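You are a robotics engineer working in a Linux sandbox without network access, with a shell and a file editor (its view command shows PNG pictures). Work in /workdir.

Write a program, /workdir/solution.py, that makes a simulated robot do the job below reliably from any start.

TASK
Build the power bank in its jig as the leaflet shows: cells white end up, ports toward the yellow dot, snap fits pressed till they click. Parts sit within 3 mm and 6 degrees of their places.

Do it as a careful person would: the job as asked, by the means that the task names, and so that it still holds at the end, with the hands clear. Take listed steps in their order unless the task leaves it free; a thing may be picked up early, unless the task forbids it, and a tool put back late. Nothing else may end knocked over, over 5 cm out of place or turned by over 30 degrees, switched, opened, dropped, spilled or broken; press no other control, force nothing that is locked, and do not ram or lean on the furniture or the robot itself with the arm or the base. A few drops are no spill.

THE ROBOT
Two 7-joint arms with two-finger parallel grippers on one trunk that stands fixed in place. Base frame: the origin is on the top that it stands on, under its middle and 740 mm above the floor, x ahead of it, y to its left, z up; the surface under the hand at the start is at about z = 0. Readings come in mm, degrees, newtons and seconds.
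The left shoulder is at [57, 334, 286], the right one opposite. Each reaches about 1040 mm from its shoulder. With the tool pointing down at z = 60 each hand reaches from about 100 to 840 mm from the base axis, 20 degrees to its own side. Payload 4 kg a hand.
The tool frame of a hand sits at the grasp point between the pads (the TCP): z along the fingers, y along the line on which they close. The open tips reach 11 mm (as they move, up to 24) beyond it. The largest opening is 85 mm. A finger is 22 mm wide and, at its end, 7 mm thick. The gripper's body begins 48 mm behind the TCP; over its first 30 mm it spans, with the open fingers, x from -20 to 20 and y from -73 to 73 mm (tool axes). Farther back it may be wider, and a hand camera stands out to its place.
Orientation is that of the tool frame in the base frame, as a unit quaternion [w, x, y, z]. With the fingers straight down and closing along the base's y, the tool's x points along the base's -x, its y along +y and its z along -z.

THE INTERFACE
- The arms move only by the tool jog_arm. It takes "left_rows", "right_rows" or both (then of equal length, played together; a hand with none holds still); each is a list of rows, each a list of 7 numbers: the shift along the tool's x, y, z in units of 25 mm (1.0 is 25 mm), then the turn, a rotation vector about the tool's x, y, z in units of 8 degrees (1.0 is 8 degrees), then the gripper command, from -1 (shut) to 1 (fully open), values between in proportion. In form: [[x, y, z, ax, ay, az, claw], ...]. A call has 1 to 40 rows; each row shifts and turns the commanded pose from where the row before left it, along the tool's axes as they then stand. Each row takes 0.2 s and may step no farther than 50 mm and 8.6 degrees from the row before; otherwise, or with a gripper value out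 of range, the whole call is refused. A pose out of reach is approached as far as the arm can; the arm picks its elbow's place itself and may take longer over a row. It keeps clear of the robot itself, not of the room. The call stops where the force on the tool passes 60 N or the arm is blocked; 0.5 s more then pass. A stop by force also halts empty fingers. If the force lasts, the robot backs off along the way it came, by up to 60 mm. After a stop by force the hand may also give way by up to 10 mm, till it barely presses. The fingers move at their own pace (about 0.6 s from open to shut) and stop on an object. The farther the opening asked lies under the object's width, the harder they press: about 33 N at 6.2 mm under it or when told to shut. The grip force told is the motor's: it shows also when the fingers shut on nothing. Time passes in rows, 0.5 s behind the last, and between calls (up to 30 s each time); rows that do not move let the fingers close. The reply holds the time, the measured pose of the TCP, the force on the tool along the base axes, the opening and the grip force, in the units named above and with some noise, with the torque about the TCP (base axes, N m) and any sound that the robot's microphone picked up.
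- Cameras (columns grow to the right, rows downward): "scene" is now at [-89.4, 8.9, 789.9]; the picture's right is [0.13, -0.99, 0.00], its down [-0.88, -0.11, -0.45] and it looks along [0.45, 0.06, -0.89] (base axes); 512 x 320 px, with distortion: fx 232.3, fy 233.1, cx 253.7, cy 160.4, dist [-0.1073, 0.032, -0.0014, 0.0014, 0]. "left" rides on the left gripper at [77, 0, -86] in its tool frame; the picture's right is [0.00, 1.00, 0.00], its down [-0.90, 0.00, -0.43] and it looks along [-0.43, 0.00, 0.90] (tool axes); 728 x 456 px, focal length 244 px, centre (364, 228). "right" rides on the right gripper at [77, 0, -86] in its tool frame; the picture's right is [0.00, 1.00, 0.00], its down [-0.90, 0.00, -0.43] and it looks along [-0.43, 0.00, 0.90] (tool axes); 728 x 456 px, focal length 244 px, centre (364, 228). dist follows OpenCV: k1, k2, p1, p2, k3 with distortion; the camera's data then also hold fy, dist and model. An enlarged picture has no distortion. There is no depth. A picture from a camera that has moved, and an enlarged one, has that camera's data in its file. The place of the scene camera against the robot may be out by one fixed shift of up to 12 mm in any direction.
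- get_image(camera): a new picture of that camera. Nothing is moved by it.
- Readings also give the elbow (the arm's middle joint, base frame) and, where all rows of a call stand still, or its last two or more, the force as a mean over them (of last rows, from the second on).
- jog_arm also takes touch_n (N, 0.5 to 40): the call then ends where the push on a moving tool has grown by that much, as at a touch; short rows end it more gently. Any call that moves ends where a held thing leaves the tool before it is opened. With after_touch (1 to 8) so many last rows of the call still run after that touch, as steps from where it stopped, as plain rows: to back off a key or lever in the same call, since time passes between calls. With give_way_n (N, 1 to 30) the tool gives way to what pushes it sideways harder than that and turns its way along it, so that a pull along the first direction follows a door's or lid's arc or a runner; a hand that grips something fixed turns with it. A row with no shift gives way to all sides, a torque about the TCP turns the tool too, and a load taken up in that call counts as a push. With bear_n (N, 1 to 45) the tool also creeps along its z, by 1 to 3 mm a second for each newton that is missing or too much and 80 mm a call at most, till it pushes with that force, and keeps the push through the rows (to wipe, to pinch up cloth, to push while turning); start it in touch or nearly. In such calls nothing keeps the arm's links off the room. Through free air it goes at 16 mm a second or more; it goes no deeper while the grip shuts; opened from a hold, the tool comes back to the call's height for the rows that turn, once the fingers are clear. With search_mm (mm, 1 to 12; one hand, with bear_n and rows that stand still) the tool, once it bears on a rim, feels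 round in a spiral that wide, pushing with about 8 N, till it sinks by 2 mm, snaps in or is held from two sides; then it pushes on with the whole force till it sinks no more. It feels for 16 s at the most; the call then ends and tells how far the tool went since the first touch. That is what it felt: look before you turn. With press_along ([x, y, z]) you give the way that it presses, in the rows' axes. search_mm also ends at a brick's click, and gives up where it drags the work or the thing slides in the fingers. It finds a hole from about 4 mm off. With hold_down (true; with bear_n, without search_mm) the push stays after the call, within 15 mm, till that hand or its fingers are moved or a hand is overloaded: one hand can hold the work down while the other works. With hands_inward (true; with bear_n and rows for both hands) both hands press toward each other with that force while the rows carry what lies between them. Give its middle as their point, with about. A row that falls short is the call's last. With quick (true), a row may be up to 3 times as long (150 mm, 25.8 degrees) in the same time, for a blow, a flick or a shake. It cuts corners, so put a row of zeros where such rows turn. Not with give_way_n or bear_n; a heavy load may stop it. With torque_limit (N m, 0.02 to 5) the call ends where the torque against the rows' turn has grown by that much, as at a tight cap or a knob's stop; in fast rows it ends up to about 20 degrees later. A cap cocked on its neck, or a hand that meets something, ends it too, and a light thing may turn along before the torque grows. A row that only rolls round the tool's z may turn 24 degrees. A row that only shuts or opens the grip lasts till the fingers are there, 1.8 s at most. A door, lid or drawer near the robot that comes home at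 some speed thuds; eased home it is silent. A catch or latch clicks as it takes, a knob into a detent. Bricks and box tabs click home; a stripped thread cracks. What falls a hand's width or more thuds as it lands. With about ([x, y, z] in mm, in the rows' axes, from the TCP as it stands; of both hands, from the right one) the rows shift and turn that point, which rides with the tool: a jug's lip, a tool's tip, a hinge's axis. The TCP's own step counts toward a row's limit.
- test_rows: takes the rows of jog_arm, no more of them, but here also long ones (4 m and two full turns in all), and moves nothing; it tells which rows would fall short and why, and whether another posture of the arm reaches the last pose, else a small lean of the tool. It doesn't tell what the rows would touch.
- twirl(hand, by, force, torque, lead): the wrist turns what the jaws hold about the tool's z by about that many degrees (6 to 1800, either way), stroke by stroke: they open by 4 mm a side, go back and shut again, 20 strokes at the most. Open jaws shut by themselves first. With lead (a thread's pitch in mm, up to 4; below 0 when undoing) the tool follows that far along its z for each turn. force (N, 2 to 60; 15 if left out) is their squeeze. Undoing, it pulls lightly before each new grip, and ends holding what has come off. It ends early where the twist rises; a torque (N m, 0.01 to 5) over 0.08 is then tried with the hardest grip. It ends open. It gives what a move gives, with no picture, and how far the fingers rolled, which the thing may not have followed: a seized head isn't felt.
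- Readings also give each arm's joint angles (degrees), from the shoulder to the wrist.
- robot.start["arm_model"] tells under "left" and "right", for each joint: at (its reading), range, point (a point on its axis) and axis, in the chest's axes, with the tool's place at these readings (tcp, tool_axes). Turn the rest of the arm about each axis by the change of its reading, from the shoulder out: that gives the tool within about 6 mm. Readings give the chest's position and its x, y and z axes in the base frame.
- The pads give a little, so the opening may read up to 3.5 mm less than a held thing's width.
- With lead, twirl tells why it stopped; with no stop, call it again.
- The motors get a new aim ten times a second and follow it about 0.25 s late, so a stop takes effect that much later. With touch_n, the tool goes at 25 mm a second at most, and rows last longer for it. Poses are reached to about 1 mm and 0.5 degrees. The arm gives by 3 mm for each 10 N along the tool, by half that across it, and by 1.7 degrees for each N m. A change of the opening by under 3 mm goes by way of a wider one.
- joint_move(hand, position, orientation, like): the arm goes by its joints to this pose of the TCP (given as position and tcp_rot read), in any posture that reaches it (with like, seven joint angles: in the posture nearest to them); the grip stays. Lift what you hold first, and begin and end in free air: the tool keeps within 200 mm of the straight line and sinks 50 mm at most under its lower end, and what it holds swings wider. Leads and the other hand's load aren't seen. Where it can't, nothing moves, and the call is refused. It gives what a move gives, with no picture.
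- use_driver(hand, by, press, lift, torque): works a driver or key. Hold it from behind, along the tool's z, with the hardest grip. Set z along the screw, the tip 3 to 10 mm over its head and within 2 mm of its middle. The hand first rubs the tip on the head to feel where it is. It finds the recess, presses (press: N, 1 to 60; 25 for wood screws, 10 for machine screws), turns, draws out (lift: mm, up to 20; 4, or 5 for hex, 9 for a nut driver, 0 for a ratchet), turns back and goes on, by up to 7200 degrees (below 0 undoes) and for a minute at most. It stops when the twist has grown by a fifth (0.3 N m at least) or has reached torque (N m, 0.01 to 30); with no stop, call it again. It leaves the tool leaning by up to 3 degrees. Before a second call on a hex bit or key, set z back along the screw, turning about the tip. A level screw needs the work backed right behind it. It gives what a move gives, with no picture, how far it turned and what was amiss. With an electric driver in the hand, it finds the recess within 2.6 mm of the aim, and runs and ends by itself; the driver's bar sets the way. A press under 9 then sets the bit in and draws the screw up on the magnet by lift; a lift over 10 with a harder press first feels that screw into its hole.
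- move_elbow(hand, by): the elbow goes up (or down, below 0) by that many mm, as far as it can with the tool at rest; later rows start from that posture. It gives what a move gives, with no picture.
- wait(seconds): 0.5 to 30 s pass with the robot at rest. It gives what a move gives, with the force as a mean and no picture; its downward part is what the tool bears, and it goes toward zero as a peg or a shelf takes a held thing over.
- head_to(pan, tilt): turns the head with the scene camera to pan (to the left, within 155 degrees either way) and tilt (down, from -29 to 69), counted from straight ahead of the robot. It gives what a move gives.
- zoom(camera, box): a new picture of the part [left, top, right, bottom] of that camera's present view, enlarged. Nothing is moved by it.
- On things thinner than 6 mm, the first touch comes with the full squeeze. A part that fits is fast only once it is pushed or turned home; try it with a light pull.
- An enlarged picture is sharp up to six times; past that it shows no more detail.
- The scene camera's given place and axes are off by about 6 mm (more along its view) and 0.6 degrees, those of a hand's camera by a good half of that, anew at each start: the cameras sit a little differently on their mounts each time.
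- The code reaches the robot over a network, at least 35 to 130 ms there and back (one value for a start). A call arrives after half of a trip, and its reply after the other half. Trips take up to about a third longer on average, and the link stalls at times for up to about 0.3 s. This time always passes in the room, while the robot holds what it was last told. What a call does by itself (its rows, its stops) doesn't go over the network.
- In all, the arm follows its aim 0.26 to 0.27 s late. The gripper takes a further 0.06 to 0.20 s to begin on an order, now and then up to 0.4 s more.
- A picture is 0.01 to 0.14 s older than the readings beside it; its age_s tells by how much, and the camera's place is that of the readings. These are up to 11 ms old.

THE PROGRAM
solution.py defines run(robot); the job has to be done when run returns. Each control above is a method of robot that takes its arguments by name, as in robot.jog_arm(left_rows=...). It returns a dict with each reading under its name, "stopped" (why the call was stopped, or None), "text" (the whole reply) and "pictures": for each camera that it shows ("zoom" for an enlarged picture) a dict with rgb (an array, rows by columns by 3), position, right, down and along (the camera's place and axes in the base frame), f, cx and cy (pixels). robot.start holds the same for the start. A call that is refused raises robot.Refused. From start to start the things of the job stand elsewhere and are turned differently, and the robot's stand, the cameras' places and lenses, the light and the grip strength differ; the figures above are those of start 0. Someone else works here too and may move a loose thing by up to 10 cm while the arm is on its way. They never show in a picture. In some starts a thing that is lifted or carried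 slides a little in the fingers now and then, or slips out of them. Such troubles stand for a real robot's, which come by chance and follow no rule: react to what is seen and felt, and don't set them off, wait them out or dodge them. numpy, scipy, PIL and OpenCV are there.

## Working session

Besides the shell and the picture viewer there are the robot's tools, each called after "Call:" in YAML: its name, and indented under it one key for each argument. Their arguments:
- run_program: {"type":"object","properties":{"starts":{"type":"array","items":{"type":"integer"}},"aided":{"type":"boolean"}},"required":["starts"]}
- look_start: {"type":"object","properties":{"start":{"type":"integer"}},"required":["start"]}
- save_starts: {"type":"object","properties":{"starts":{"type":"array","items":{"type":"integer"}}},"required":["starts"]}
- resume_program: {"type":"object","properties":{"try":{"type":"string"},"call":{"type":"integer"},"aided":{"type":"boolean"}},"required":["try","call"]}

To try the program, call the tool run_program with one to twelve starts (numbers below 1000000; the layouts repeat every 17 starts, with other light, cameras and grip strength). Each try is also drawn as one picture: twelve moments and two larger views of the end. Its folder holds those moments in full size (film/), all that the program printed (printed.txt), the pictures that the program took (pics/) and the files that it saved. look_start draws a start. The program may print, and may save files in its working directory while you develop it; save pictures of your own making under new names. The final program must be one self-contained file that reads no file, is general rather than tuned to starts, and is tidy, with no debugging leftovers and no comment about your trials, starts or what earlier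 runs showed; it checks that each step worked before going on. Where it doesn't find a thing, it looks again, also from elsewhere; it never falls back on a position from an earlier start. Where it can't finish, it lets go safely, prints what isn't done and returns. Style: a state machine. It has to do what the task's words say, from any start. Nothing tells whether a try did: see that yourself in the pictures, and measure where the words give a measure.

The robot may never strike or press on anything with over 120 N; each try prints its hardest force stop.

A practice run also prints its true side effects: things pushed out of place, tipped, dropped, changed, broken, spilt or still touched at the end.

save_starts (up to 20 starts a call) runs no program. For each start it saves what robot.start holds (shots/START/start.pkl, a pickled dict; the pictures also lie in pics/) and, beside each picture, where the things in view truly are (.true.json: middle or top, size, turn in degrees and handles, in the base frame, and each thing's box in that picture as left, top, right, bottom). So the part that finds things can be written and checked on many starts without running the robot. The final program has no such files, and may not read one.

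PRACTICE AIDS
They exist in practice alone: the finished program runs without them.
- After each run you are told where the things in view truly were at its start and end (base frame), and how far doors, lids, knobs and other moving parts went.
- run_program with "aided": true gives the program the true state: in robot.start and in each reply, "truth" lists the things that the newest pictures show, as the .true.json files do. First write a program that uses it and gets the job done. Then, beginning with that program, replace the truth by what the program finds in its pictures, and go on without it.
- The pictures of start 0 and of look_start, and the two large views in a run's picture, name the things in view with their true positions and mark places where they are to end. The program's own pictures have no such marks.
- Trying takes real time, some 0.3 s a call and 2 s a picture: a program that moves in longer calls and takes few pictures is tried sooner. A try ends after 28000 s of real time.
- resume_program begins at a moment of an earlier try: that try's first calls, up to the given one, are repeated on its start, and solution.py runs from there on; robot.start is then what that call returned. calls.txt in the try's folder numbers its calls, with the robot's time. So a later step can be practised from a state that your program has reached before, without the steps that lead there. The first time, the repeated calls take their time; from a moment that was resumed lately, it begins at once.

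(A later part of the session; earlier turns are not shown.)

```bash
cd /workdir && cat src/a_head.py src/b_view.py src/c_models.py
```

```text
"""Builds the power bank in its jig, step by step as the leaflet shows.

Lengths are in mm, angles in degrees, forces in N.  A pose is a 4 x 4 matrix.
"""
import re
from dataclasses import dataclass, replace
from enum import Enum
from functools import cached_property
from heapq import heappop, heappush
from itertools import count, islice, product
from operator import attrgetter, itemgetter

import cv2
import numpy as np
from scipy import ndimage
from scipy.optimize import least_squares
from scipy.spatial import cKDTree
from scipy.spatial.transform import Rotation


# ------------------------------------------------------------------ geometry

def pose(position=(0, 0, 0), axes=None):
    T = np.eye(4)
    T[:3, 3] = position
    if axes is not None:
        T[:3, :3] = axes
    return T


def shift(x=0.0, y=0.0, z=0.0):
    return pose((x, y, z))


def turn(axis, degrees):
    return twist([0, 0, 0, *(degrees * (axis == name) for name in "xyz")])


def twist(step):
    """The pose of a shift and a rotation vector in degrees."""
    return pose(step[:3], cv2.Rodrigues(np.radians(np.asarray(step[3:], float)))[0])


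def inv(T):
    return pose(-T[:3, :3].T @ T[:3, 3], T[:3, :3].T)


def apply(T, points):
    return np.asarray(points, float) @ T[:3, :3].T + T[:3, 3]


def rotvec(T):
    return Rotation.from_matrix(T[:3, :3]).as_rotvec(degrees=True)


def gap(A, B):
    """Distance and angle between two poses."""
    D = inv(A) @ B
    return np.linalg.norm(D[:3, 3]), np.linalg.norm(rotvec(D))


def blend(A, B, t):
    D = inv(A) @ B
    return A @ twist(t * np.r_[D[:3, 3], rotvec(D)])


def spread(T, steps, frame):
    """T moved by each of many twists, given in frame."""
    steps = np.asarray(steps, float)
    moves = np.tile(np.eye(4), (len(steps), 1, 1))
    moves[:, :3, 3] = steps[:, :3]
    moves[:, :3, :3] = Rotation.from_rotvec(steps[:, 3:], degrees=True).as_matrix()
    return frame @ moves @ (inv(frame) @ T)


def around(span, step):
    """Values from -span to span, zero first."""
    return sorted(np.arange(-span, span + step / 2, step), key=abs)


def heading(vector):
    return np.degrees(np.arctan2(vector[1], vector[0]))


def wrap(degrees):
    return (degrees + 180) % 360 - 180


def flat(x, y, z, yaw):
    return shift(x, y, z) @ turn("z", yaw)


def tool_down(x, y, z, yaw):
    """The tool pointing down, its camera looking toward the heading yaw."""
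    return flat(x, y, z, yaw) @ turn("y", 180)


def tool_yaw(T):
    return heading(T[:3, 1]) - 90


# ------------------------------------------------------------------ pictures

CAMERA_MOUNT = shift(77, 0, -86) @ turn("y", -25.5) @ turn("z", 90)
CAMERA_F, CAMERA_SIZE = 244.1, (728, 456)

# Log colours against the mat's.  Each has a range of brightness, a range of hue
# (red - green, blue - green) from pale to deep, and a spread of hue.
COLOURS = {
    "mat": ((-0.4, 0.25), (0.0, 0.0), (0.01, 0.0), 0.03),
    "shadow": ((-1.2, -0.4), (0.0, -0.01), (0.02, 0.0), 0.03),
    "white": ((0.2, 1.0), (0.10, 0.06), (0.12, 0.08), 0.035),
    "steel": ((-0.5, 0.2), (0.09, 0.04), (0.11, 0.08), 0.03),
    "black": ((-3.0, -0.55), (0.06, 0.07), (0.12, 0.13), 0.04),
    "slate": ((-0.7, -0.1), (0.02, 0.18), (0.02, 0.21), 0.03),
    "purple": ((-1.4, 0.3), (0.11, 0.27), (0.42, 0.95), 0.04),
    "red": ((-1.5, 0.1), (0.62, 0.03), (1.25, 0.05), 0.06),
    "teal": ((-2.2, 0.0), (-0.17, 0.04), (-1.50, 0.12), 0.045),
    "green": ((-1.5, -0.2), (-0.16, -0.09), (-0.90, -0.32), 0.045),
    "yellow": ((-0.7, 0.5), (0.15, -0.33), (0.21, -0.85), 0.04),
    "orange": ((-1.1, 0.1), (0.59, -0.42), (0.76, -0.95), 0.045),
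    "wood": ((-2.2, 0.2), (0.27, -0.18), (0.48, -0.28), 0.05),
}


class View:
    """A picture of a hand's camera, with the pose of the tool when it was taken."""

    def __init__(self, picture, tcp, opening, mount_error, mat_hue=None):
        axes = np.stack([picture["right"], picture["down"], picture["along"]], 1)
        self.tool = pose(tcp, Rotation.from_matrix(axes @ CAMERA_MOUNT[:3, :3].T).as_matrix())
        self.f = picture["f"]
        self.centre = np.array([picture["cx"], picture["cy"]])
        self.rgb = picture["rgb"].astype(np.float32)
        self.size = np.array(self.rgb.shape[1::-1])
        self.mat_hue = mat_hue
        self.hand = hand_prisms(opening)
        self._blurred = {}
        self.remount(mount_error)

    def remount(self, mount_error):
        self.camera = self.tool @ CAMERA_MOUNT @ twist(mount_error)
        self.eye = self.camera[:3, 3]

    def project(self, points):
        local = (points - self.eye) @ self.camera[:3, :3]
        return local[..., :2] / np.maximum(local[..., 2:], 1.0) * self.f + self.centre

    def pixel_size(self, points):
        return (points - self.eye) @ self.camera[:3, 2] / self.f

    def scale_at(self, point):
        return max(float(self.pixel_size(point)), 0.05)

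    def on_level(self, pixels, z):
        """Where the rays through pixels meet the level z."""
        xy = (np.asarray(pixels, float) - self.centre) / self.f
        rays = xy @ self.camera[:3, :2].T + self.camera[:3, 2]
        return self.eye + rays * ((z - self.eye[2]) / np.minimum(rays[..., 2:], -1e-3))

    def inside(self, pixels, margin=1):
        return np.all((pixels > margin) & (pixels < self.size - margin), -1)

    def tone(self, blur):
        """The smoothed picture on a scale that evens out bright and dark edges."""
        if blur not in self._blurred:
            self._blurred[blur] = np.sqrt(cv2.GaussianBlur(self.rgb, (0, 0), blur) + 4)
        return self._blurred[blur]

    def outlines(self, solids, T):
        """The outlines in the picture of convex solids at pose T."""
        pixels = [np.clip(self.project(apply(T, solid.corners)), -2e4, 2e4) for solid in solids]
        return [cv2.convexHull(p.astype(np.float32))[:, 0] for p in pixels]

    def covered(self, solids, T, grow=0.0):
        """The pixels that solids at pose T cover, grown by so many pixels."""
        mask = paint(np.zeros(self.size[::-1], np.uint8), self.outlines(solids, T))
        return cv2.dilate(mask, np.ones((2 * int(grow) + 1,) * 2)) > 0

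    @cached_property
    def hand_mask(self):
        return self.covered(self.hand, self.tool, self.f / 50)

    @cached_property
    def labels(self):
        """For each pixel the nearest of COLOURS."""
        log = np.log(cv2.GaussianBlur(self.rgb, (0, 0), 0.7) + 8)
        light = log.mean(2)
        hue = log[..., [0, 2]] - log[..., 1:2]
        if self.mat_hue is None:
            self.mat_hue = np.median(hue[:self.size[1] // 2].reshape(-1, 2), 0)
        centre = self.mat_hue
        for reach in (0.09, 0.06, 0.05):
            mat = (np.linalg.norm(hue - centre, axis=2) < reach) & (light > 3.8)
            if mat.mean() < 0.03:
                break
            centre = np.median(hue[mat], 0)
        self.mat_hue = centre
        level = np.median(light[mat]) if mat.any() else np.median(light)
        mat &= abs(light - level) < 0.45
        small = [cv2.GaussianBlur(cv2.resize(a.astype(np.float32), None, fx=1 / 8, fy=1 / 8,
                                             interpolation=cv2.INTER_AREA), (0, 0), 6)
                 for a in (mat * (light - level), mat)]
        local = cv2.resize(small[0] / (small[1] + 0.02), tuple(self.size))
        self.light, self.hue = light - level - local, (hue - centre).astype(np.float32)
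        return np.argmin([self._misfit(*colour) for colour in COLOURS.values()], 0).astype(np.uint8)

    def ground_hue(self):
        """The mat's hue as this picture shows it."""
        self.mask("mat")
        return self.mat_hue

    def _misfit(self, brightness, pale, deep, spread):
        a, b = self.hue[..., 0] - pale[0], self.hue[..., 1] - pale[1]
        da, db = deep[0] - pale[0], deep[1] - pale[1]
        t = np.clip((a * da + b * db) / (da * da + db * db), 0, 1)
        off_hue = ((a - t * da) ** 2 + (b - t * db) ** 2) / spread ** 2
        return off_hue + ((self.light - np.clip(self.light, *brightness)) / 0.13) ** 2

    def mask(self, *colours):
        return np.isin(list(COLOURS), colours)[self.labels]

    def shows(self, points, colours):
        """Which points are in view, and which of these have one of the colours."""
        pixels = self.project(points)
        u, v = np.moveaxis(np.clip(pixels, 0, self.size - 1).astype(int), -1, 0)
        seen = self.inside(pixels) & ~self.hand_mask[v, u]
        return seen, seen & self.mask(*colours)[v, u]


def paint(image, polygons):
    for polygon in polygons:
        cv2.fillConvexPoly(image, np.round((polygon - 0.5) * 8).astype(np.int32), 1, shift=3)
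    return image


def sample(image, pixels):
    """Values of an image at an (n, m, 2) array of pixel places."""
    pixels = (pixels - 0.5).astype(np.float32)
    return cv2.remap(image, pixels[..., 0], pixels[..., 1], cv2.INTER_LINEAR,
                     borderMode=cv2.BORDER_REPLICATE)


# ------------------------------------------------------------------ shapes

class Prism:
    """An upright prism with rounded corners; a hole is only its rims."""

    def __init__(self, length, width, z0, z1, x=0.0, y=0.0, r=0.0, hole=False, rims=(0, 1), bevel=0.0):
        self.z, self.hole, self.rims = (z0, z1), hole, rims
        self.rim_heights = (z0 + bevel, z1 - bevel)
        self.middle, self.half = np.array([x, y]), np.array([length, width]) / 2
        points, normals = [], []
        core = self.half - r
        signs = np.array([(1, 1), (-1, 1), (-1, -1), (1, -1)])
        spacing = 2.5 if length > 40 else 1.2
        for k in range(4):
            for angle in (np.arange(r * 1.3 // 1) + 0.5) / max(r * 1.3 // 1, 1) if r > 1.6 else ():
                normal = np.array([np.cos((k + angle) * np.pi / 2), np.sin((k + angle) * np.pi / 2)])
                points.append(signs[k] * core + r * normal)
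                normals.append(normal)
            a, b = signs[k] * core, signs[(k + 1) % 4] * core
            normal = (signs[k] + signs[(k + 1) % 4]) / 2
            count = int(np.linalg.norm(b - a) / spacing)
            for t in (np.arange(count) + 0.5) / max(count, 1):
                points.append(a + t * (b - a) + r * normal)
                normals.append(normal)
        self.outline = np.reshape(points, (-1, 2)) + self.middle
        self.normals = np.reshape(normals, (-1, 2))
        angles = np.arange(16) * np.pi / 8 if r > 1.6 else np.arange(4) * np.pi / 2
        sides = np.c_[np.cos(angles), np.sin(angles)]
        self.core, self.r = signs * core + self.middle, r
        self.planes = np.r_[np.c_[sides, 0 * angles], [[0, 0, 1], [0, 0, -1]]]
        self.offsets = np.r_[(sides @ self.core.T).max(1) + r, z1 - bevel, -z0 - bevel]
        ring = (self.core[:, None] + r * sides).reshape(-1, 2)
        ring = cv2.convexHull(ring.astype(np.float32))[:, 0] if r > 1.6 else signs * self.half + self.middle
        self.corners = np.array([(*p, z) for z in self.z for p in ring])

    def surface(self):
        """Points on its sides and its top, a few mm apart."""
        ring = np.r_[self.outline[::2], self.corners[:, :2]]
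        heights = np.linspace(*self.z, int((self.z[1] - self.z[0]) / 12) + 2)
        across = [np.linspace(-h, h, int(h / 4) + 3)[1:-1] for h in self.half - 0.3 * self.r]
        inner = list(product(*across)) + self.middle
        return np.array([(*p, z) for z in heights for p in ring] + [(*p, self.z[1]) for p in inner])

    def edges(self, eye):
        """Points and directions of the edges that face the eye."""
        facing = ((eye[:2] - self.outline) * self.normals).sum(1) > 0
        along = np.c_[-self.normals[:, 1], self.normals[:, 0], np.zeros(len(facing))]
        points, directions = [np.zeros((0, 3))], [np.zeros((0, 3))]
        for rim in self.rims:
            seen = (eye[2] > self.z[1] if rim else eye[2] < self.z[0]) | (facing & (not self.hole))
            points.append(np.c_[self.outline, np.full(len(seen), self.rim_heights[rim])][seen])
            directions.append(along[seen])
        heights = np.arange(self.z[0] + 1.5, self.z[1] - 1, 1.5)
        if not self.hole and len(heights):
            for corner in self._tangent_corners(eye):
                points.append(np.c_[np.tile(corner, (len(heights), 1)), heights])
                directions.append(np.tile([0.0, 0, 1], (len(heights), 1)))
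        return np.concatenate(points), np.concatenate(directions)

    def _tangent_corners(self, eye):
        away = self.core - eye[:2]
        distance = np.linalg.norm(away, axis=1)
        if np.all(abs(eye[:2] - self.middle) < self.half + 1):
            return []
        base = heading(self.middle - eye[:2])
        found = []
        for side in (1, -1):
            angles = side * wrap(heading(away.T) - base) + np.degrees(np.arcsin(np.minimum(self.r / distance, 1)))
            k = angles.argmax()
            normal = np.radians(base + side * (angles[k] + 90))
            found.append(self.core[k] + self.r * np.array([np.cos(normal), np.sin(normal)]))
        return found

    def hides(self, points, eye, margin):
        """Which points lie behind the prism, grown by margin, as seen from the eye."""
        start = points @ self.planes.T - self.offsets - margin
        slope = (eye - points) @ self.planes.T
        t = -start / np.where(abs(slope) < 1e-9, 1e-9, slope)
        enter = np.where(slope < -1e-9, t, 0).max(1)
        leave = np.where(slope < -1e-9, 1, t).min(1)
        return np.maximum(enter, 0) < leave


def disc(diameter, z0, z1, x=0.0, y=0.0, **options):
    return Prism(diameter, diameter, z0, z1, x, y, diameter / 2, **options)


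class Easel:
    """A sheet that leans back from its foot at x = 0."""
    hole, width, height, lean, depth = False, 420.0, 265.0, 0.52, 195.0

    def __init__(self):
        section = [(0, 0), (self.lean * self.height, self.height), (self.depth, self.height), (self.depth, 0)]
        self.corners = np.array([(x, y, z) for x, z in section for y in (-self.width / 2, self.width / 2)])

    def surface(self):
        heights, half = np.linspace(0, self.height, 34), self.width / 2
        return np.array([(self.lean * z, y, z) for z in heights for y in np.linspace(-half, half, 36)]
                        + [(x, y, z) for z in heights[::2] for y in (-half, half)
                           for x in np.arange(self.lean * z, self.depth, 14)])


UPRIGHT, OVERTURNED, ON_END = np.eye(4), turn("x", 180), turn("y", 90)
ON_SIDES = (turn("x", 90), turn("x", -90))


@dataclass(eq=False)
class Kind:
    """A kind of thing.  Its origin is the middle of its underside, x points to the ports."""
    name: str
    colours: tuple
    prisms: list
    symmetry: int = 180        # the turn after which it looks the same; 0 if it is round
    glossy: bool = False       # whether it may mirror the mat or the light
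    spots: tuple = ()          # (x, y, z, colours): what tells it from a like thing
    tumbled: tuple = ()        # the ways it can lie other than upright
    grip: tuple = ()           # x, height of the finger tips and width where it is held
    press: tuple = ()          # places along x, height and opening of the finger tips that press it, force
    snaps: bool = False
    seat: float = 0.0          # height of its underside over the jig's plate when built in
    entry: float = 0.0         # how far over its seat it first meets what it goes on
    places: tuple = (0.0,)     # where along the jig it belongs

    def __post_init__(self):
        self.solids = [p for p in self.prisms if not p.hole]
        self.corners = np.concatenate([p.corners for p in self.solids])
        self.surface = np.concatenate([p.surface() for p in self.solids])
        self.size = np.ptp(self.corners, axis=0)
        self.middle = np.array([0, 0, self.size[2] / 2])
        self.long, self.small = self.size[0] > 40, self.size.max() < 40


PITCH = 20.4
POCKETS = tuple(PITCH * (k - 2.5) for k in range(6))
PORTS, SWITCH, LAMP = (42.0, 20.0), -8.0, -40.0
PLATE_TOP = 12.0
GROUND, PALE = ("mat", "shadow"), ("white", "steel")
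DARK = ("black", "steel", "mat", "shadow", "green", "slate")

JIG = Kind("jig", ("slate", "steel", "white"), [
    Prism(182, 68, 0, PLATE_TOP, r=3),
    disc(10, PLATE_TOP, PLATE_TOP, 60, 27, hole=True),
    *[disc(6, PLATE_TOP, 12.6, x, y, hole=True) for x in (-84, 84) for y in (-26, 26)],
    *[Prism(10, 40, PLATE_TOP, 17, x, r=1) for x in (-70.5, 70.5)],
    *[Prism(20, 5.5, PLATE_TOP, 16, x, y, r=1) for x in (-55.5, 55.5) for y in (-17.2, 17.2)],
], symmetry=360, spots=((60, 27, PLATE_TOP, ("yellow",)),))

LEAFLET = Kind("leaflet", PALE, [Easel()], symmetry=360)
PILLAR = Kind("pillar of the robot", PALE, [disc(110, 0, 330)], symmetry=0)
PILLARS = ((57, 334), (57, -334), (-15, 0))
CELL_RACK = Kind("cell rack", ("wood", "orange"), [Prism(200, 36, 0, 22, r=3)])
STOPPER_STAND = Kind("stopper stand", ("wood", "orange"), [Prism(76, 28, 0, 10, r=3)])
BOARD_REST = Kind("board rest", ("slate",), [Prism(106, 28, 0, 3), *[Prism(8, 28, 3, 12, x) for x in (-49, 49)]])

BOTTOM_CAP = Kind("bottom cap", PALE, [
    Prism(130.2, 28.1, 0, 7, r=3), Prism(125.2, 22.9, 7, 10, r=1),
    *[disc(5, 10, 14, x, rims=(0,)) for x in (-41, 41)],
], spots=tuple((x, 0, 10, ("white",)) for x in (-20, -8, 8, 20)), tumbled=(OVERTURNED,),
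    grip=(0, 1.5, 28), press=((0,), 10, 0, 24), snaps=True, entry=5)

BLACK_HOLDER = Kind("black cell holder", ("black",), [
    Prism(125, 22.9, 0, 25, r=2), *[disc(19.9, 25, 25, x, hole=True, rims=(1,)) for x in POCKETS],
], tumbled=(OVERTURNED, *ON_SIDES), grip=(0, 9, 22.9), press=((0,), 25, 8, 18), snaps=True, seat=10.2, entry=4)

CELL = Kind("cell", ("purple",), [
    disc(18.3, 0, 65, bevel=1.2), disc(13.2, 65, 65, hole=True, rims=(1,)), disc(7.4, 65, 66, rims=(1,)),
], symmetry=0, spots=tuple((x, y, 65, ("white",)) for x, y in ((5.2, 0), (-5.2, 0), (0, 5.2), (0, -5.2))),
    tumbled=(OVERTURNED, ON_END), grip=(0, 42, 18.3), seat=15, entry=20, places=POCKETS)

RED_HOLDER = Kind("red cell holder", ("red",), [
    Prism(124.5, 23, 0, 14, r=1), *[disc(3.3, 14, 18.5, x, rims=(0,)) for x in (-56, 56)],
    *[disc(20, 0, 0, x, hole=True, rims=(0,)) for x in POCKETS],
], tumbled=(OVERTURNED, *ON_SIDES), grip=(0, 2, 23), press=((0,), 14, 0, 20), seat=71.1, entry=10)

BOARD = Kind("charge board", ("green", "teal"), [
    Prism(121.9, 20.9, 0, 1.6), *[Prism(14.3, 7, 1.6, 13, x) for x in PORTS],
    Prism(8, 8, 1.6, 5.6, SWITCH), Prism(8, 8, 1.6, 5.6, -21, r=1), disc(8, 1.6, 5.6, LAMP),
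    *[disc(4.3, 0, 1.6, x, hole=True) for x in (-56, 56)],
], symmetry=360, glossy=True, spots=((LAMP, 0, 5, ("yellow",)),), tumbled=(turn("x", 132), turn("x", -132)),
    grip=(31, 4, 7), press=((20,), 13, 0, 12), snaps=True, seat=85.2, entry=4.5)

REFLECTOR = Kind("torch reflector", PALE + ("black",), [
    disc(14.8, 0, 11), disc(11.5, 11, 11, hole=True, rims=(1,)), disc(8.4, 0, 0, hole=True, rims=(0,)),
], symmetry=0, glossy=True, spots=tuple((x, y, 11, PALE) for x, y in ((6, 0), (-6, 0), (0, 6), (0, -6))),
    tumbled=(OVERTURNED, ON_END), grip=(0, 3, 14.8), press=((0,), 11, 0, 10), snaps=True, seat=86.8, entry=4, places=(LAMP,))

SLEEVE = Kind("sleeve", ("teal",), [
    Prism(129.6, 27.7, 0, 92, r=3), Prism(126.4, 24, 0, 92, r=1, hole=True),
], tumbled=(ON_SIDES[0], ON_END), grip=(0, 64, 28), press=((0,), 92, 19, 20), snaps=True, seat=7.2, entry=91)

TOP_CAP = Kind("top cap", PALE, [
    Prism(129.6, 27.9, 3, 10, r=3.5), Prism(125, 23, 0, 3, r=1),
    *[Prism(12.5, 4.6, 0, 10, x, hole=True) for x in PORTS],
    disc(12.4, 10, 10, SWITCH, hole=True, rims=(1,)), disc(16.4, 10, 10, LAMP, hole=True, rims=(1,)),
], symmetry=360, spots=((20, 0, 10, DARK), (42, 0, 10, DARK), (LAMP, 0, 10, DARK),
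                        (-21, 0, 10, ("white",)), (42, 6, 10, ("white",))), tumbled=(OVERTURNED,),
    grip=(0, 4, 27.9), press=((6, -50, 50), 10, 0, 24), snaps=True, seat=96.1, entry=3)

LENS = Kind("torch lens", ("yellow",), [disc(15.9, 0, 9, bevel=0.9)], symmetry=0, tumbled=(ON_END,),
            grip=(0, 4.8, 15.9), press=((0,), 9, 0, 12), snaps=True, seat=101.9, entry=4.2, places=(LAMP,))

BUTTON = Kind("button", ("orange",), [disc(11.9, 0, 9, bevel=0.9)], symmetry=0, tumbled=(ON_END,),
              grip=(0, 4.8, 11.9), press=((0,), 9, 0, 12), snaps=True, seat=101.9, entry=4.2, places=(SWITCH,))

STOPPER = Kind("dust stopper", ("black",), [
    Prism(15.8, 9.1, 6, 14, r=1, bevel=0.9), Prism(12, 4.2, 0, 6, r=0.5),
], tumbled=(OVERTURNED, ON_SIDES[0], ON_END),
    grip=(0, 7, 9.1), press=((0,), 14, 0, 20), seat=100.1, entry=6, places=PORTS)

LEAFLET_STEPS = (BOTTOM_CAP, BLACK_HOLDER, CELL, RED_HOLDER, BOARD, REFLECTOR, SLEEVE, TOP_CAP,
                 LENS, BUTTON, STOPPER)
LATE_PARTS = LEAFLET_STEPS[3:]
POWER_BANK = Kind("power bank", (), [Prism(130, 28, 0, 106), Prism(100, 16, 106, 114)])
DULL_PARTS = (REFLECTOR, STOPPER)      # a patch of shadow may be taken for one of these
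FIXTURES = (CELL_RACK, STOPPER_STAND, BOARD_REST)

# Things that may hide others come first; those that look alike go together.
SEARCH_ORDER = ((CELL_RACK,), (CELL,), (SLEEVE,), (BOARD,), (RED_HOLDER,), (BLACK_HOLDER,), (TOP_CAP, BOTTOM_CAP),
                (STOPPER_STAND,), (BOARD_REST,), (LENS,), (BUTTON,), DULL_PARTS)


@dataclass(eq=False)
class Thing:
    kind: Kind
    pose: np.ndarray
    score: float = 1.0         # how well the pictures bear it out
    examined: bool = False     # whether its pose was measured from close by

    @property
    def middle(self):
        return apply(self.pose, self.kind.middle)

    @property
    def corners(self):
        return apply(self.pose, self.kind.corners)

    @property
    def surface(self):
        return apply(self.pose, self.kind.surface)

    @property
    def level(self):
        return max(self.corners[:, 2].min(), 0.0)

    @property
    def top(self):
        return self.corners[:, 2].max()

    @property
    def upright(self):
        return self.pose[2, 2] > 0.9

    def distance_to(self, other):
        """The gap between two things as seen from above; a mm or two where one lies over the other."""
        return float(cKDTree(other.surface[:, :2]).query(self.surface[:, :2])[0].min())

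    def overlaps(self, other):
        """Whether two sightings are so near that they must be of one thing."""
        reach = 12 if self.upright and other.upright else 0.4 * self.kind.size.max() + 6
        offset = apply(inv(self.pose), other.middle) - self.kind.middle
        if self.kind.long:
            return abs(offset[0]) < 0.7 * self.kind.size[0] and np.linalg.norm(offset[1:]) < 20
        return np.linalg.norm(offset[:2] if self.upright else offset) < reach


def finger_reach(opening):
    """How far the finger tips stand out past the TCP."""
    return float(np.interp(opening, [0, 9, 17, 25, 35, 42, 64, 85],
                           [23.8, 24.4, 24.4, 24.0, 23.3, 22.1, 17.9, 10.8]))


def hand_boxes(opening):
    """The hand in its tool frame, as rows of x0, x1, y0, y1, z0, z1."""
    tip, y = finger_reach(opening), opening / 2
    finger = [(-11, 11, y, y + 7, tip - 38, tip), (-11, 11, y, y + 14, tip - 42, tip - 6.5),
              (-16, 16, y, y + 20, tip - 46, tip - 35), (-18, 18, y, y + 33, -60, tip - 40),
              (-20, 20, min(y, 12), min(y + 45, 73), -60, tip - 58)]
    body = [(-20, 20, -73, 73, -100, -48), (-40, 40, -42, 42, -220, -98), (-57, -20, -16, 16, -125, -83),
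            (60, 101, -15, 15, -130, -82), (30, 82, -48, 48, -180, -134), (-52, 52, -52, 52, -360, -220)]
    return np.array(finger + [(a, b, -d, -c, e, f) for a, b, c, d, e, f in finger] + body, float)


def hand_prisms(opening):
    """What of the hand its own camera sees."""
    return [Prism(b - a, d - c, e, f, (a + b) / 2, (c + d) / 2)
            for a, b, c, d, e, f in hand_boxes(opening)[:11]]
```

```bash
cd /workdir && cat src/d_fit.py src/e_find.py
```

```text
# ------------------------------------------------------------------ fitting shapes to edges

def visible_edges(kind, T, view, cover=()):
    """The edges of a thing at pose T that a view shows; cover lists (prisms, pose) in the way."""
    eye = apply(inv(T), view.eye)
    points, directions = map(np.concatenate, zip(*[p.edges(eye) for p in kind.prisms]))
    seen = view.inside(view.project(apply(T, points)), 4)
    for solid in kind.solids:
        seen &= ~solid.hides(points, eye, -0.35)
    for prisms, place, margin in [(view.hand, view.tool, 0.7), *[(p, at, 0.3) for p, at in cover]]:
        back = inv(place)
        local, local_eye = apply(back @ T, points), apply(back, view.eye)
        for solid in prisms:
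            seen &= ~solid.hides(local, local_eye, margin)
    return points[seen], directions[seen]


def edge_pixels(points, directions, T, view):
    """Pixel places of edge points, the edges' normals in the picture, and mm per pixel."""
    world = apply(T, points)
    pixels = view.project(world)
    along = view.project(apply(T, points + 0.1 * directions)) - pixels
    along /= np.linalg.norm(along, axis=1, keepdims=True) + 1e-9
    return pixels, np.c_[-along[:, 1], along[:, 0]], view.pixel_size(world)


def find_edges(view, pixels, normals, scale, reach):
    """The way along each normal to the likeliest edge (pixels), and that edge's strength."""
    span = max(reach / np.median(scale), 1.0)
    steps = np.arange(-int(4 * span) - 3, int(4 * span) + 4) * 0.5
    line = pixels[:, None] + steps[:, None] * normals[:, None]
    aside = np.c_[normals[:, 1], -normals[:, 0]][:, None] * 1.5
    tone = view.tone(0.8)
    profile = (sample(tone, line - aside) + sample(tone, line) + sample(tone, line + aside)) / 3
    slope = np.linalg.norm(profile[:, 2:] - profile[:, :-2], axis=2)
    left, here, right = slope[:, :-2], slope[:, 1:-1], slope[:, 2:]
    steps = steps[2:-2]
    merit = np.sqrt(here) * (here >= left) * (here > right) * np.exp(-0.5 * (steps / span) ** 2)
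    best = np.arange(len(pixels)), merit.argmax(1)
    curve = np.minimum(left[best] - 2 * here[best] + right[best], -1e-6)
    offset = steps[best[1]] + np.clip(0.25 * (left[best] - right[best]) / curve, -0.25, 0.25)
    return offset, here[best] * (merit[best] > 0)


def edge_weights(strength):
    return np.clip(strength / 0.3 - 0.15, 0, 1)


@dataclass
class Fit:
    pose: np.ndarray
    support: float      # share of the expected edges that were found in their places
    count: int          # number of edge points in view


def fit_edges(kind, T, views, freedom, frame=None, cover=(), reaches=(2.0, 1.4, 1.0, 0.7, 0.5, 0.4)):
    """Refines the pose T.  freedom holds how far it may shift and turn about each axis of frame."""
    if frame is None:
        frame = pose(apply(T, kind.middle), turn("z", heading(T[:3, 0]))[:3, :3])
    freedom = np.asarray(freedom, float)
    free = np.flatnonzero(freedom)
    local, step = inv(frame) @ T, np.zeros(6)
    support, count = 0.0, 0
    for reach in reaches:
        now = frame @ twist(step) @ local
        nudged = [frame @ twist(step + 0.05 * np.eye(6)[k]) @ local for k in free]
        rows, misses, weights, slack = [], [], [], []
        for view in views:
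            points, directions = visible_edges(kind, now, view, cover)
            if len(points) < 4:
                continue
            pixels, normals, scale = edge_pixels(points, directions, now, view)
            offset, strength = find_edges(view, pixels, normals, scale, reach)
            rows.append(np.stack([((view.project(apply(N, points)) - pixels) * normals).sum(1) * scale / 0.05
                                  for N in nudged], 1))
            misses.append(offset * scale)
            weights.append(edge_weights(strength))
            slack.append(np.maximum(0.45, 0.8 * scale))
        if not rows:
            return Fit(T, 0.0, 0)
        J, miss, weight, slack = map(np.concatenate, (rows, misses, weights, slack))
        prior = 0.5 / freedom[free] ** 2
        change = np.zeros(len(free))
        for _ in range(5):
            w = weight / (1 + ((miss - J @ change) / np.maximum(0.5 * reach, 0.5 * slack)) ** 2) ** 2
            change = np.linalg.solve(J.T @ (J * w[:, None]) + np.diag(prior), J.T @ (w * miss) - prior * step[free])
        step[free] += change
        support = float(np.mean(np.minimum(2 * weight, 1) * (abs(miss - J @ change) < slack)))
        count = len(miss)
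    return Fit(frame @ twist(step) @ local, support, count)


def scan_edges(kind, poses, view, blur, cover=()):
    """How well the picture's edges bear out each of many poses near the first."""
    points, directions = visible_edges(kind, poses[0], view, cover)
    if len(points) < 4:
        return np.zeros(len(poses))
    _, normals, scale = edge_pixels(points, directions, poses[0], view)
    sigma = max(round(blur / np.median(scale), 1), 0.8)
    tone = view.tone(sigma)
    pixels = view.project(np.einsum("kij,nj->kni", poses[:, :3, :3], points) + poses[:, None, :3, 3])
    step = sample(tone, pixels + sigma * normals) - sample(tone, pixels - sigma * normals)
    return np.tanh(np.linalg.norm(step, axis=2) / 1.2).mean(1)


def calibrate(views, jig, cover=()):
    """Finds the jig's pose and each camera's error on its mount from views of the jig by hand."""
    sides = list(views)
    unknown = np.zeros(3 + 6 * len(sides))
    seen = []
    for side in sides:
        for view in views[side]:
            seen.append((sides.index(side), view, fit_jig(view, jig, cover)))
    seen = [(k, view, fit.pose) for k, view, fit in seen if fit.support > 0.4]
    marks = np.array([(x, y, PLATE_TOP) for x in (-80, 0, 80) for y in (-28, 28)], float)
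    targets = [view.project(apply(T, marks)) for _, view, T in seen]

    def misses(values):
        T = jig @ flat(values[0], values[1], 0, values[2])
        out = [values[3:] * np.tile([0.01] * 3 + [0.1] * 3, len(sides))]
        for (k, view, _), target in zip(seen, targets):
            view.remount(values[3 + 6 * k:9 + 6 * k])
            world = apply(T, marks)
            out.append(((view.project(world) - target) * view.pixel_size(world)[:, None]).ravel())
        return np.concatenate(out)

    result = least_squares(misses, unknown, loss="soft_l1", f_scale=0.3)
    values = result.x
    misses(values)
    errors = {side: values[3 + 6 * k:9 + 6 * k] for k, side in enumerate(sides)}
    used = min(sum(k == i for k, _, _ in seen) for i in range(len(sides)))
    return jig @ flat(values[0], values[1], 0, values[2]), errors, used, float(np.sqrt(np.mean(result.fun ** 2)))


def fit_jig(view, jig, cover=()):
    """The jig's pose as one view of an uncalibrated camera shows it."""
    for xy, z, yaw, blur in ((around(18, 2), [0], [0], 1.8), (around(3, 1), around(8, 4), around(2, 1), 0.8)):
        poses = spread(jig, list(product(xy, xy, z, [0], [0], yaw)), jig)
        jig = poses[scan_edges(JIG, poses, view, blur, cover).argmax()]
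    return fit_edges(JIG, jig, [view], (9, 9, 9, 1, 1, 3), cover=cover)


# ------------------------------------------------------------------ finding things by outline

def resting(kind, tilt, level=0.0):
    """The pose of a thing turned by tilt that lies on a level, its middle over the origin."""
    T = tilt @ shift(*-kind.middle)
    return shift(z=level - apply(T, kind.corners)[:, 2].min()) @ T


def reversed_pose(kind, T):
    """The thing turned half round about the vertical through its middle."""
    middle = shift(*apply(T, kind.middle))
    return middle @ turn("z", 180) @ inv(middle) @ T


class Evidence:
    """How each pixel of a view speaks for or against a kind of thing.

    A score is 1 where the whole outline has the kind's colours and nothing around it has.
    """
    UNSEEN = 0.4

    def __init__(self, kind, view, taken):
        self.kind, self.view = kind, view
        mask, ground = view.mask(*kind.colours) & ~taken, view.mask(*GROUND) & ~view.hand_mask
        holes, _ = ndimage.label(~mask)
        areas = np.bincount(holes.ravel())
        bare = np.bincount(holes.ravel(), ground.ravel()) > 0.5 * areas
        small = areas * view.pixel_size(view.on_level(view.size / 2, 0)) ** 2 < 450
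        self.own = (mask | (small & (~bare | kind.long))[holes]) & ~view.hand_mask
        blurred_rim = (cv2.dilate(self.own.astype(np.uint8), np.ones((3, 3))) > 0) & ~view.mask("mat")
        merit = np.select([self.own, blurred_rim, ground, taken], [1, 0.7, -0.2 if kind.glossy else -1, self.UNSEEN])
        self.merit = merit.astype(np.float32) - self.UNSEEN

    def _window(self, near, radius, size):
        """The part of the picture around a pixel, no finer than the kind needs."""
        kind = self.kind
        zoom = min(2.0, size / (0.55 if kind.small else 1.6))
        reach = radius + 0.65 * np.linalg.norm(kind.size) / size + 8 / zoom
        corner, side = np.floor(near - reach), int(2 * reach * zoom) + 2
        warp = np.float32(np.c_[zoom * np.eye(2), (0.5 - corner) * zoom - 0.5])
        return corner, zoom, [cv2.warpAffine(image.astype(np.float32), warp, (side, side))
                              for image in (self.merit, self.own)]

    def match(self, rest, near, radius):
        """The score and pose of the best place near a pixel for a thing that lies like rest."""
        kind, view, height = self.kind, self.view, apply(rest, self.kind.middle)[2]
        size = max(float(view.pixel_size(view.on_level(near, height))), 0.02)
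        corner, zoom, (merit, own) = self._window(near, radius, size)
        rim = int(np.clip(4 * zoom / size, 3, 6))
        spill = 1.3 if kind.small else 0.8

        def place(yaw, pixel, radius):
            x, y, _ = view.on_level(pixel, height)
            polygons = [(p - pixel) * zoom for p in view.outlines(kind.solids, flat(x, y, 0, yaw) @ rest)]
            anchor = np.ceil(-np.concatenate(polygons).min(0).clip(max=0)) + rim + 1
            shape = (np.concatenate(polygons).max(0).clip(min=0) + anchor + rim + 2).astype(int)
            low, high = ((pixel - corner + way * radius) * zoom + way + 0.5 for way in (-1, 1))
            low, high = np.clip([low, high + 1], 0, len(own)).astype(int)
            if shape.max() > 2 * len(own) or (high <= low).any():
                return -1.0, yaw, pixel
            fine = paint(np.zeros(4 * shape[::-1], np.uint8), [4 * (p + anchor + 0.5) for p in polygons])
            body = cv2.resize(fine.astype(np.float32), tuple(shape), interpolation=cv2.INTER_AREA)
            ring = cv2.dilate(body, np.ones((2 * rim + 1,) * 2)) - cv2.dilate(body, np.ones((3, 3)))
            options = dict(anchor=tuple(anchor.astype(int)), borderType=cv2.BORDER_CONSTANT)
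            score = (cv2.filter2D(merit, -1, body / body.sum(), **options)
                     - cv2.filter2D(own, -1, spill * ring / ring.sum(), **options))
            _, value, _, at = cv2.minMaxLoc(score[low[1]:high[1], low[0]:high[0]])
            return value + self.UNSEEN, yaw, (low + at + 0.5) / zoom + corner

        round_on_top = not kind.symmetry and abs(rest[2, 2]) > 0.9
        step = 20 if kind.small else 7.5
        yaws = [0] if round_on_top else np.arange(0, 360 if kind is STOPPER else 180, step)
        _, yaw, pixel = max((place(yaw, near, radius) for yaw in yaws), key=itemgetter(0))
        yaws = [0] if round_on_top else yaw + step * np.linspace(-0.8, 0.8, 9)
        score, yaw, pixel = max((place(yaw, pixel, 8 / size) for yaw in yaws), key=itemgetter(0))
        x, y, _ = view.on_level(pixel, height)
        return score, flat(x, y, 0, yaw) @ rest

    def rate(self, thing):
        """The score of a thing just where it is."""
        body = self.view.covered(thing.kind.solids, thing.pose)
        ring = self.view.covered(thing.kind.solids, thing.pose, 2 + 2 / self.view.scale_at(thing.middle)) & ~body
        return self.UNSEEN + self.merit[body].mean() - self.own[ring].mean() if body.any() and ring.any() else 0.0


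def best_thing(kinds, view, taken, near, radius, level):
    """The likeliest thing of these kinds near a pixel.  Upright is tried first."""
    evidence, found = {kind: Evidence(kind, view, taken) for kind in kinds}, []
    for tumbled in (False, True):
        for kind in kinds:
            for tilt in kind.tumbled if tumbled else (UPRIGHT,):
                score, T = evidence[kind].match(resting(kind, tilt, level), near, radius)
                for T in (T, reversed_pose(kind, T))[:1 + bool(kind.spots)]:
                    found.append(Thing(kind, T, score * (0.6 + 0.4 * spot_share(kind, T, view)) - 0.08 * tumbled))
        best = max(found, key=attrgetter("score"))
        if best.score > 0.68:
            break
    return best


def spot_share(kind, T, view):
    """The share of a thing's telltale spots that have their colours; a half if none can be seen."""
    if not kind.spots:
        return 1.0
    if apply(inv(T), view.eye)[2] < kind.size[2] + 10:
        return 0.5
    patch = np.array([(0, 0, 0), (1, 1, 0), (1, -1, 0), (-1, 1, 0), (-1, -1, 0)])
    seen, right = np.sum([view.shows(apply(T, spot[:3] + patch), spot[3]) for spot in kind.spots], (0, 2))
    return right / seen if seen else 0.5


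def patches(mask, view, height, areas, allowed=None):
    """The patches of a mask within a range of areas, largest first, each with its middle and radius."""
    _, index, stats, _ = cv2.connectedComponentsWithStats(mask.astype(np.uint8))
    found = []
    for k in 1 + np.argsort(-stats[1:, 4])[:200]:
        left, top, width, tall, area = stats[k]
        middle = np.array([left + width / 2, top + tall / 2])
        place = view.on_level(middle, height)
        if areas[0] < area * view.pixel_size(place) ** 2 < areas[1] and (allowed is None or allowed(place)):
            found.append((index == k, middle, max(width, tall) / 2))
    return found


def claim(thing, view):
    """The pixels that a thing accounts for.  Other things may lie on the jig and the fixtures."""
    kind, scale = thing.kind, view.scale_at(thing.middle)
    if view.pixel_size(thing.corners).max() <= 0:
        return np.zeros_like(view.hand_mask)
    inside = view.covered(kind.solids, thing.pose, min(2 / scale + 1, 30))
    if kind is LEAFLET:
        margin = view.covered(kind.solids, thing.pose, min(10 / scale, 40))
        return view.covered(kind.solids, thing.pose) | margin & view.mask(*PALE, "black")
    if kind is JIG:
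        return inside & view.mask("slate") | view.covered(kind.prisms[1:], thing.pose, min(5 / scale, 40))
    if kind in FIXTURES:
        return inside & (cv2.dilate(view.mask(*kind.colours).astype(np.uint8), np.ones((5, 5))) > 0)
    return inside


def claims(things, view):
    return np.logical_or.reduce([view.hand_mask] + [claim(thing, view) for thing in things])


def find_things(view, known, allowed, groups=SEARCH_ORDER, level=0.0):
    """The things that a view shows at allowed places besides the known ones, taken to lie on that level."""
    taken, found = claims(known, view), []
    thin = np.ones((int(np.clip(2.5 / view.scale_at(view.on_level(view.size / 2, level)), 2, 12)),) * 2, np.uint8)
    for kinds in groups:
        kind = kinds[0]
        short, medium, long = np.sort(kind.size)
        areas = (0.15 * long * short, (9 if long > 40 else 3.5) * long * medium)
        height = level + kind.middle[2]
        seeds = cv2.morphologyEx((view.mask(*kind.colours) & ~taken).astype(np.uint8), cv2.MORPH_OPEN, thin)
        queue = patches(seeds, view, height, areas, allowed)[:12]
        while queue:
            patch, middle, radius = queue.pop(0)
            if (patch & ~taken).sum() < 0.3 * patch.sum():
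                continue
            thing = best_thing(kinds, view, taken, middle, radius, level)
            pixels = claim(thing, view)
            if thing.score > 0.5 and (pixels & patch & ~taken).sum() > 0.15 * patch.sum():
                found.append(thing)
                taken |= pixels
                if kind in (CELL, REFLECTOR):
                    queue += patches(patch & ~taken, view, height, areas, allowed)
    return found


def bare_share(thing, view):
    """The share of a thing's outline where the view shows the bare ground; None if it is not in view."""
    if view.shows(thing.surface[::3], ())[0].mean() < 0.35:
        return None
    inside = view.covered(thing.kind.solids, thing.pose) & ~view.hand_mask
    return (inside & view.mask(*GROUND)).sum() / max(inside.sum(), 1)


def find_jig(view):
    """The jig's rough pose in a view as a thing, or None."""
    evidence = Evidence(JIG, view, ~view.mask(*JIG.colours, *GROUND, "black") | view.hand_mask)
    x, y, z, colours = JIG.spots[0]
    near_dot = [(x + dx, y + dy, z) for dx, dy in product(around(6, 2), repeat=2)]
    found = []
    for _, middle, radius in patches(view.mask("slate") & ~view.hand_mask, view, 10, (1500, 20000),
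                                     lambda place: np.linalg.norm(place) < 900)[:5]:
        score, T = evidence.match(UPRIGHT, middle, 1.5 * radius)
        for T in (T, reversed_pose(JIG, T)):
            if score > 0.7 and view.shows(apply(T, near_dot), colours)[1].mean() > 0.1:
                found.append(Thing(JIG, T, score))
    return max(found, key=attrgetter("score"), default=None)


def find_leaflet(views, jig):
    """The leaflet that stands behind the jig, by the pale margin along its foot and sides."""
    easel = LEAFLET.solids[0]
    along, heights = np.linspace(-0.47, 0.47, 16) * easel.width, np.linspace(10, 110, 8)

    def border(inset):
        foot = [(easel.lean * inset, y, inset) if inset > 0 else (inset, y, 0) for y in along]
        return np.array(foot + [(easel.lean * z, side * (easel.width / 2 - inset), z)
                                for z in heights for side in (1, -1)])

    best, score = shift(*jig[:2, 3] + (180, 0)), 0.0
    for steps in ((around(100, 5), around(150, 10), around(8, 2)), (around(6, 2), around(10, 2), around(2, 0.5))):
        poses = spread(best, [(x, y, 0, 0, 0, yaw) for x, y, yaw in product(*steps)], best)
        seen, right = 20.0, 0.0
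        for points, colours in ((border(5), PALE), (border(-6), GROUND)):
            world = np.einsum("kij,nj->kni", poses[:, :3, :3], points) + poses[:, None, :3, 3]
            for view in views:
                counts = np.sum(view.shows(world, colours), 2)
                seen, right = seen + counts[0], right + counts[1]
        best, score = poses[(right / seen).argmax()], (right / seen).max()
    return Thing(LEAFLET, best, score)


# ------------------------------------------------------------------ measuring from close by

def measure(thing, views, others):
    """The thing with its pose as views from two places show it."""
    kind, view = thing.kind, views[-1]
    near = [other for other in others if other.kind not in (LEAFLET, PILLAR) and thing.distance_to(other) < 80]
    cover = [(other.kind.solids, other.pose) for other in near if other.top > thing.top + 3 or kind is CELL]
    propped = any(thing.distance_to(other) < 3 for other in near)
    evidence = Evidence(kind, view, claims([other for other in near if other.score > 0.7], view))

    def fitted(guess):
        fit = fit_resting(kind, guess, views, cover, propped)
        found = Thing(kind, fit.pose, examined=True)
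        spots = max(spot_share(kind, fit.pose, view) for view in views)
        found.score = (fit.support + evidence.rate(found)) / 2 * (0.5 + 0.5 * spots)
        return found

    found = [fitted(thing.pose)]
    for tilt in (UPRIGHT, *kind.tumbled):
        _, T = evidence.match(resting(kind, tilt, thing.level), view.project(thing.middle),
                              10 / view.scale_at(thing.middle))
        two_ways = kind.symmetry == 360 or not kind.long and abs(T[2, 2]) < 0.9
        found += [fitted(T) for T in (T, reversed_pose(kind, T))[:1 + two_ways]]
        best = max(found, key=lambda thing: thing.score + 0.05 * thing.upright)
        if best.upright and best.score > (0.8 if kind is STOPPER else 0.65):
            break
    return best


def fit_resting(kind, T, views, cover, propped):
    """Fits a thing that lies on the mat or, if another is near enough to prop it, higher up or aslant."""
    def heights(T):
        return apply(T, kind.corners)[:, 2]

    spin = 4 if kind.symmetry or abs(T[2, 2]) < 0.9 else 0
    frame = flat(*apply(T, kind.middle), heading(T[:3, 0]))
    sight = apply(inv(frame), views[-1].eye)
    rises = [rise for rise in around(24, 1.5) if heights(T).min() + rise > -3]
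    steps = [(*(sight * rise / sight[2] + (along, 0, 0)), 0, pitch, 0) for rise, along, pitch
             in product(rises, around(4 * kind.long, 2), around(12 * kind.long, 2))]
    poses = spread(T, steps, frame)
    merit = sum(scan_edges(kind, poses, view, 0.7, cover) for view in views)
    aloft = fit_edges(kind, poses[merit.argmax()], views, (3, 3, 3, 4 * kind.long, 4 * kind.long, spin), cover=cover)

    up = np.round(T[2, :3]) if abs(T[2, :3]).max() > 0.9 else T[2, :3]
    tilt = Rotation.align_vectors([0, 0, 1], T[:3, :3] @ up)[0].as_rotvec(degrees=True)
    level = spread(T, [(0, 0, 0, *tilt)], shift(*frame[:3, 3]))[0]
    level = spread(level, [(*sight * -heights(level).min() / sight[2], 0, 0, 0)], frame)[0]
    on_mat = fit_edges(kind, level, views, (3, 3, 0, 0, 0, spin), cover=cover)
    raised = heights(aloft.pose).mean() - heights(on_mat.pose).mean() > 1.5
    return aloft if raised and aloft.support > on_mat.support + (0 if propped else 0.25) else on_mat


def measure_held(kind, held, view):
    """The fit of a thing between the fingers, in which it may have slid or swung; its pose is the tool's frame.

    A small thing shows too little of its distance to tell a slide from a shift across, so it is given one or the other.
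    """
    pads, start = view.tool @ shift(z=16), view.tool @ held
    big, spin = not kind.small, 0.5 if kind.symmetry else 0
    best = fit_edges(kind, start, [view], (1.5, 0.5, 1.5 * big, 0, 2 * big, spin), pads)
    lead = 0.08 - 0.06 * kind.small * max(gap(start, best.pose)[0] - 1.2, 0)
    steps = [(x, 0, z, 0, pitch, 0) for x, z, pitch in product(around(8 * big, 1), around(14, 1), around(15, 2.5))]
    poses = spread(start, steps, pads)
    for k in np.argsort(-scan_edges(kind, poses, view, 0.6))[:12:4]:
        slid = fit_edges(kind, poses[k], [view], (1.5 * big, 0.5, 1.5, 0, 2, spin), pads)
        if slid.support > best.support + lead:
            best, lead = slid, 0
    return Fit(inv(view.tool) @ best.pose, best.support, best.count)
```

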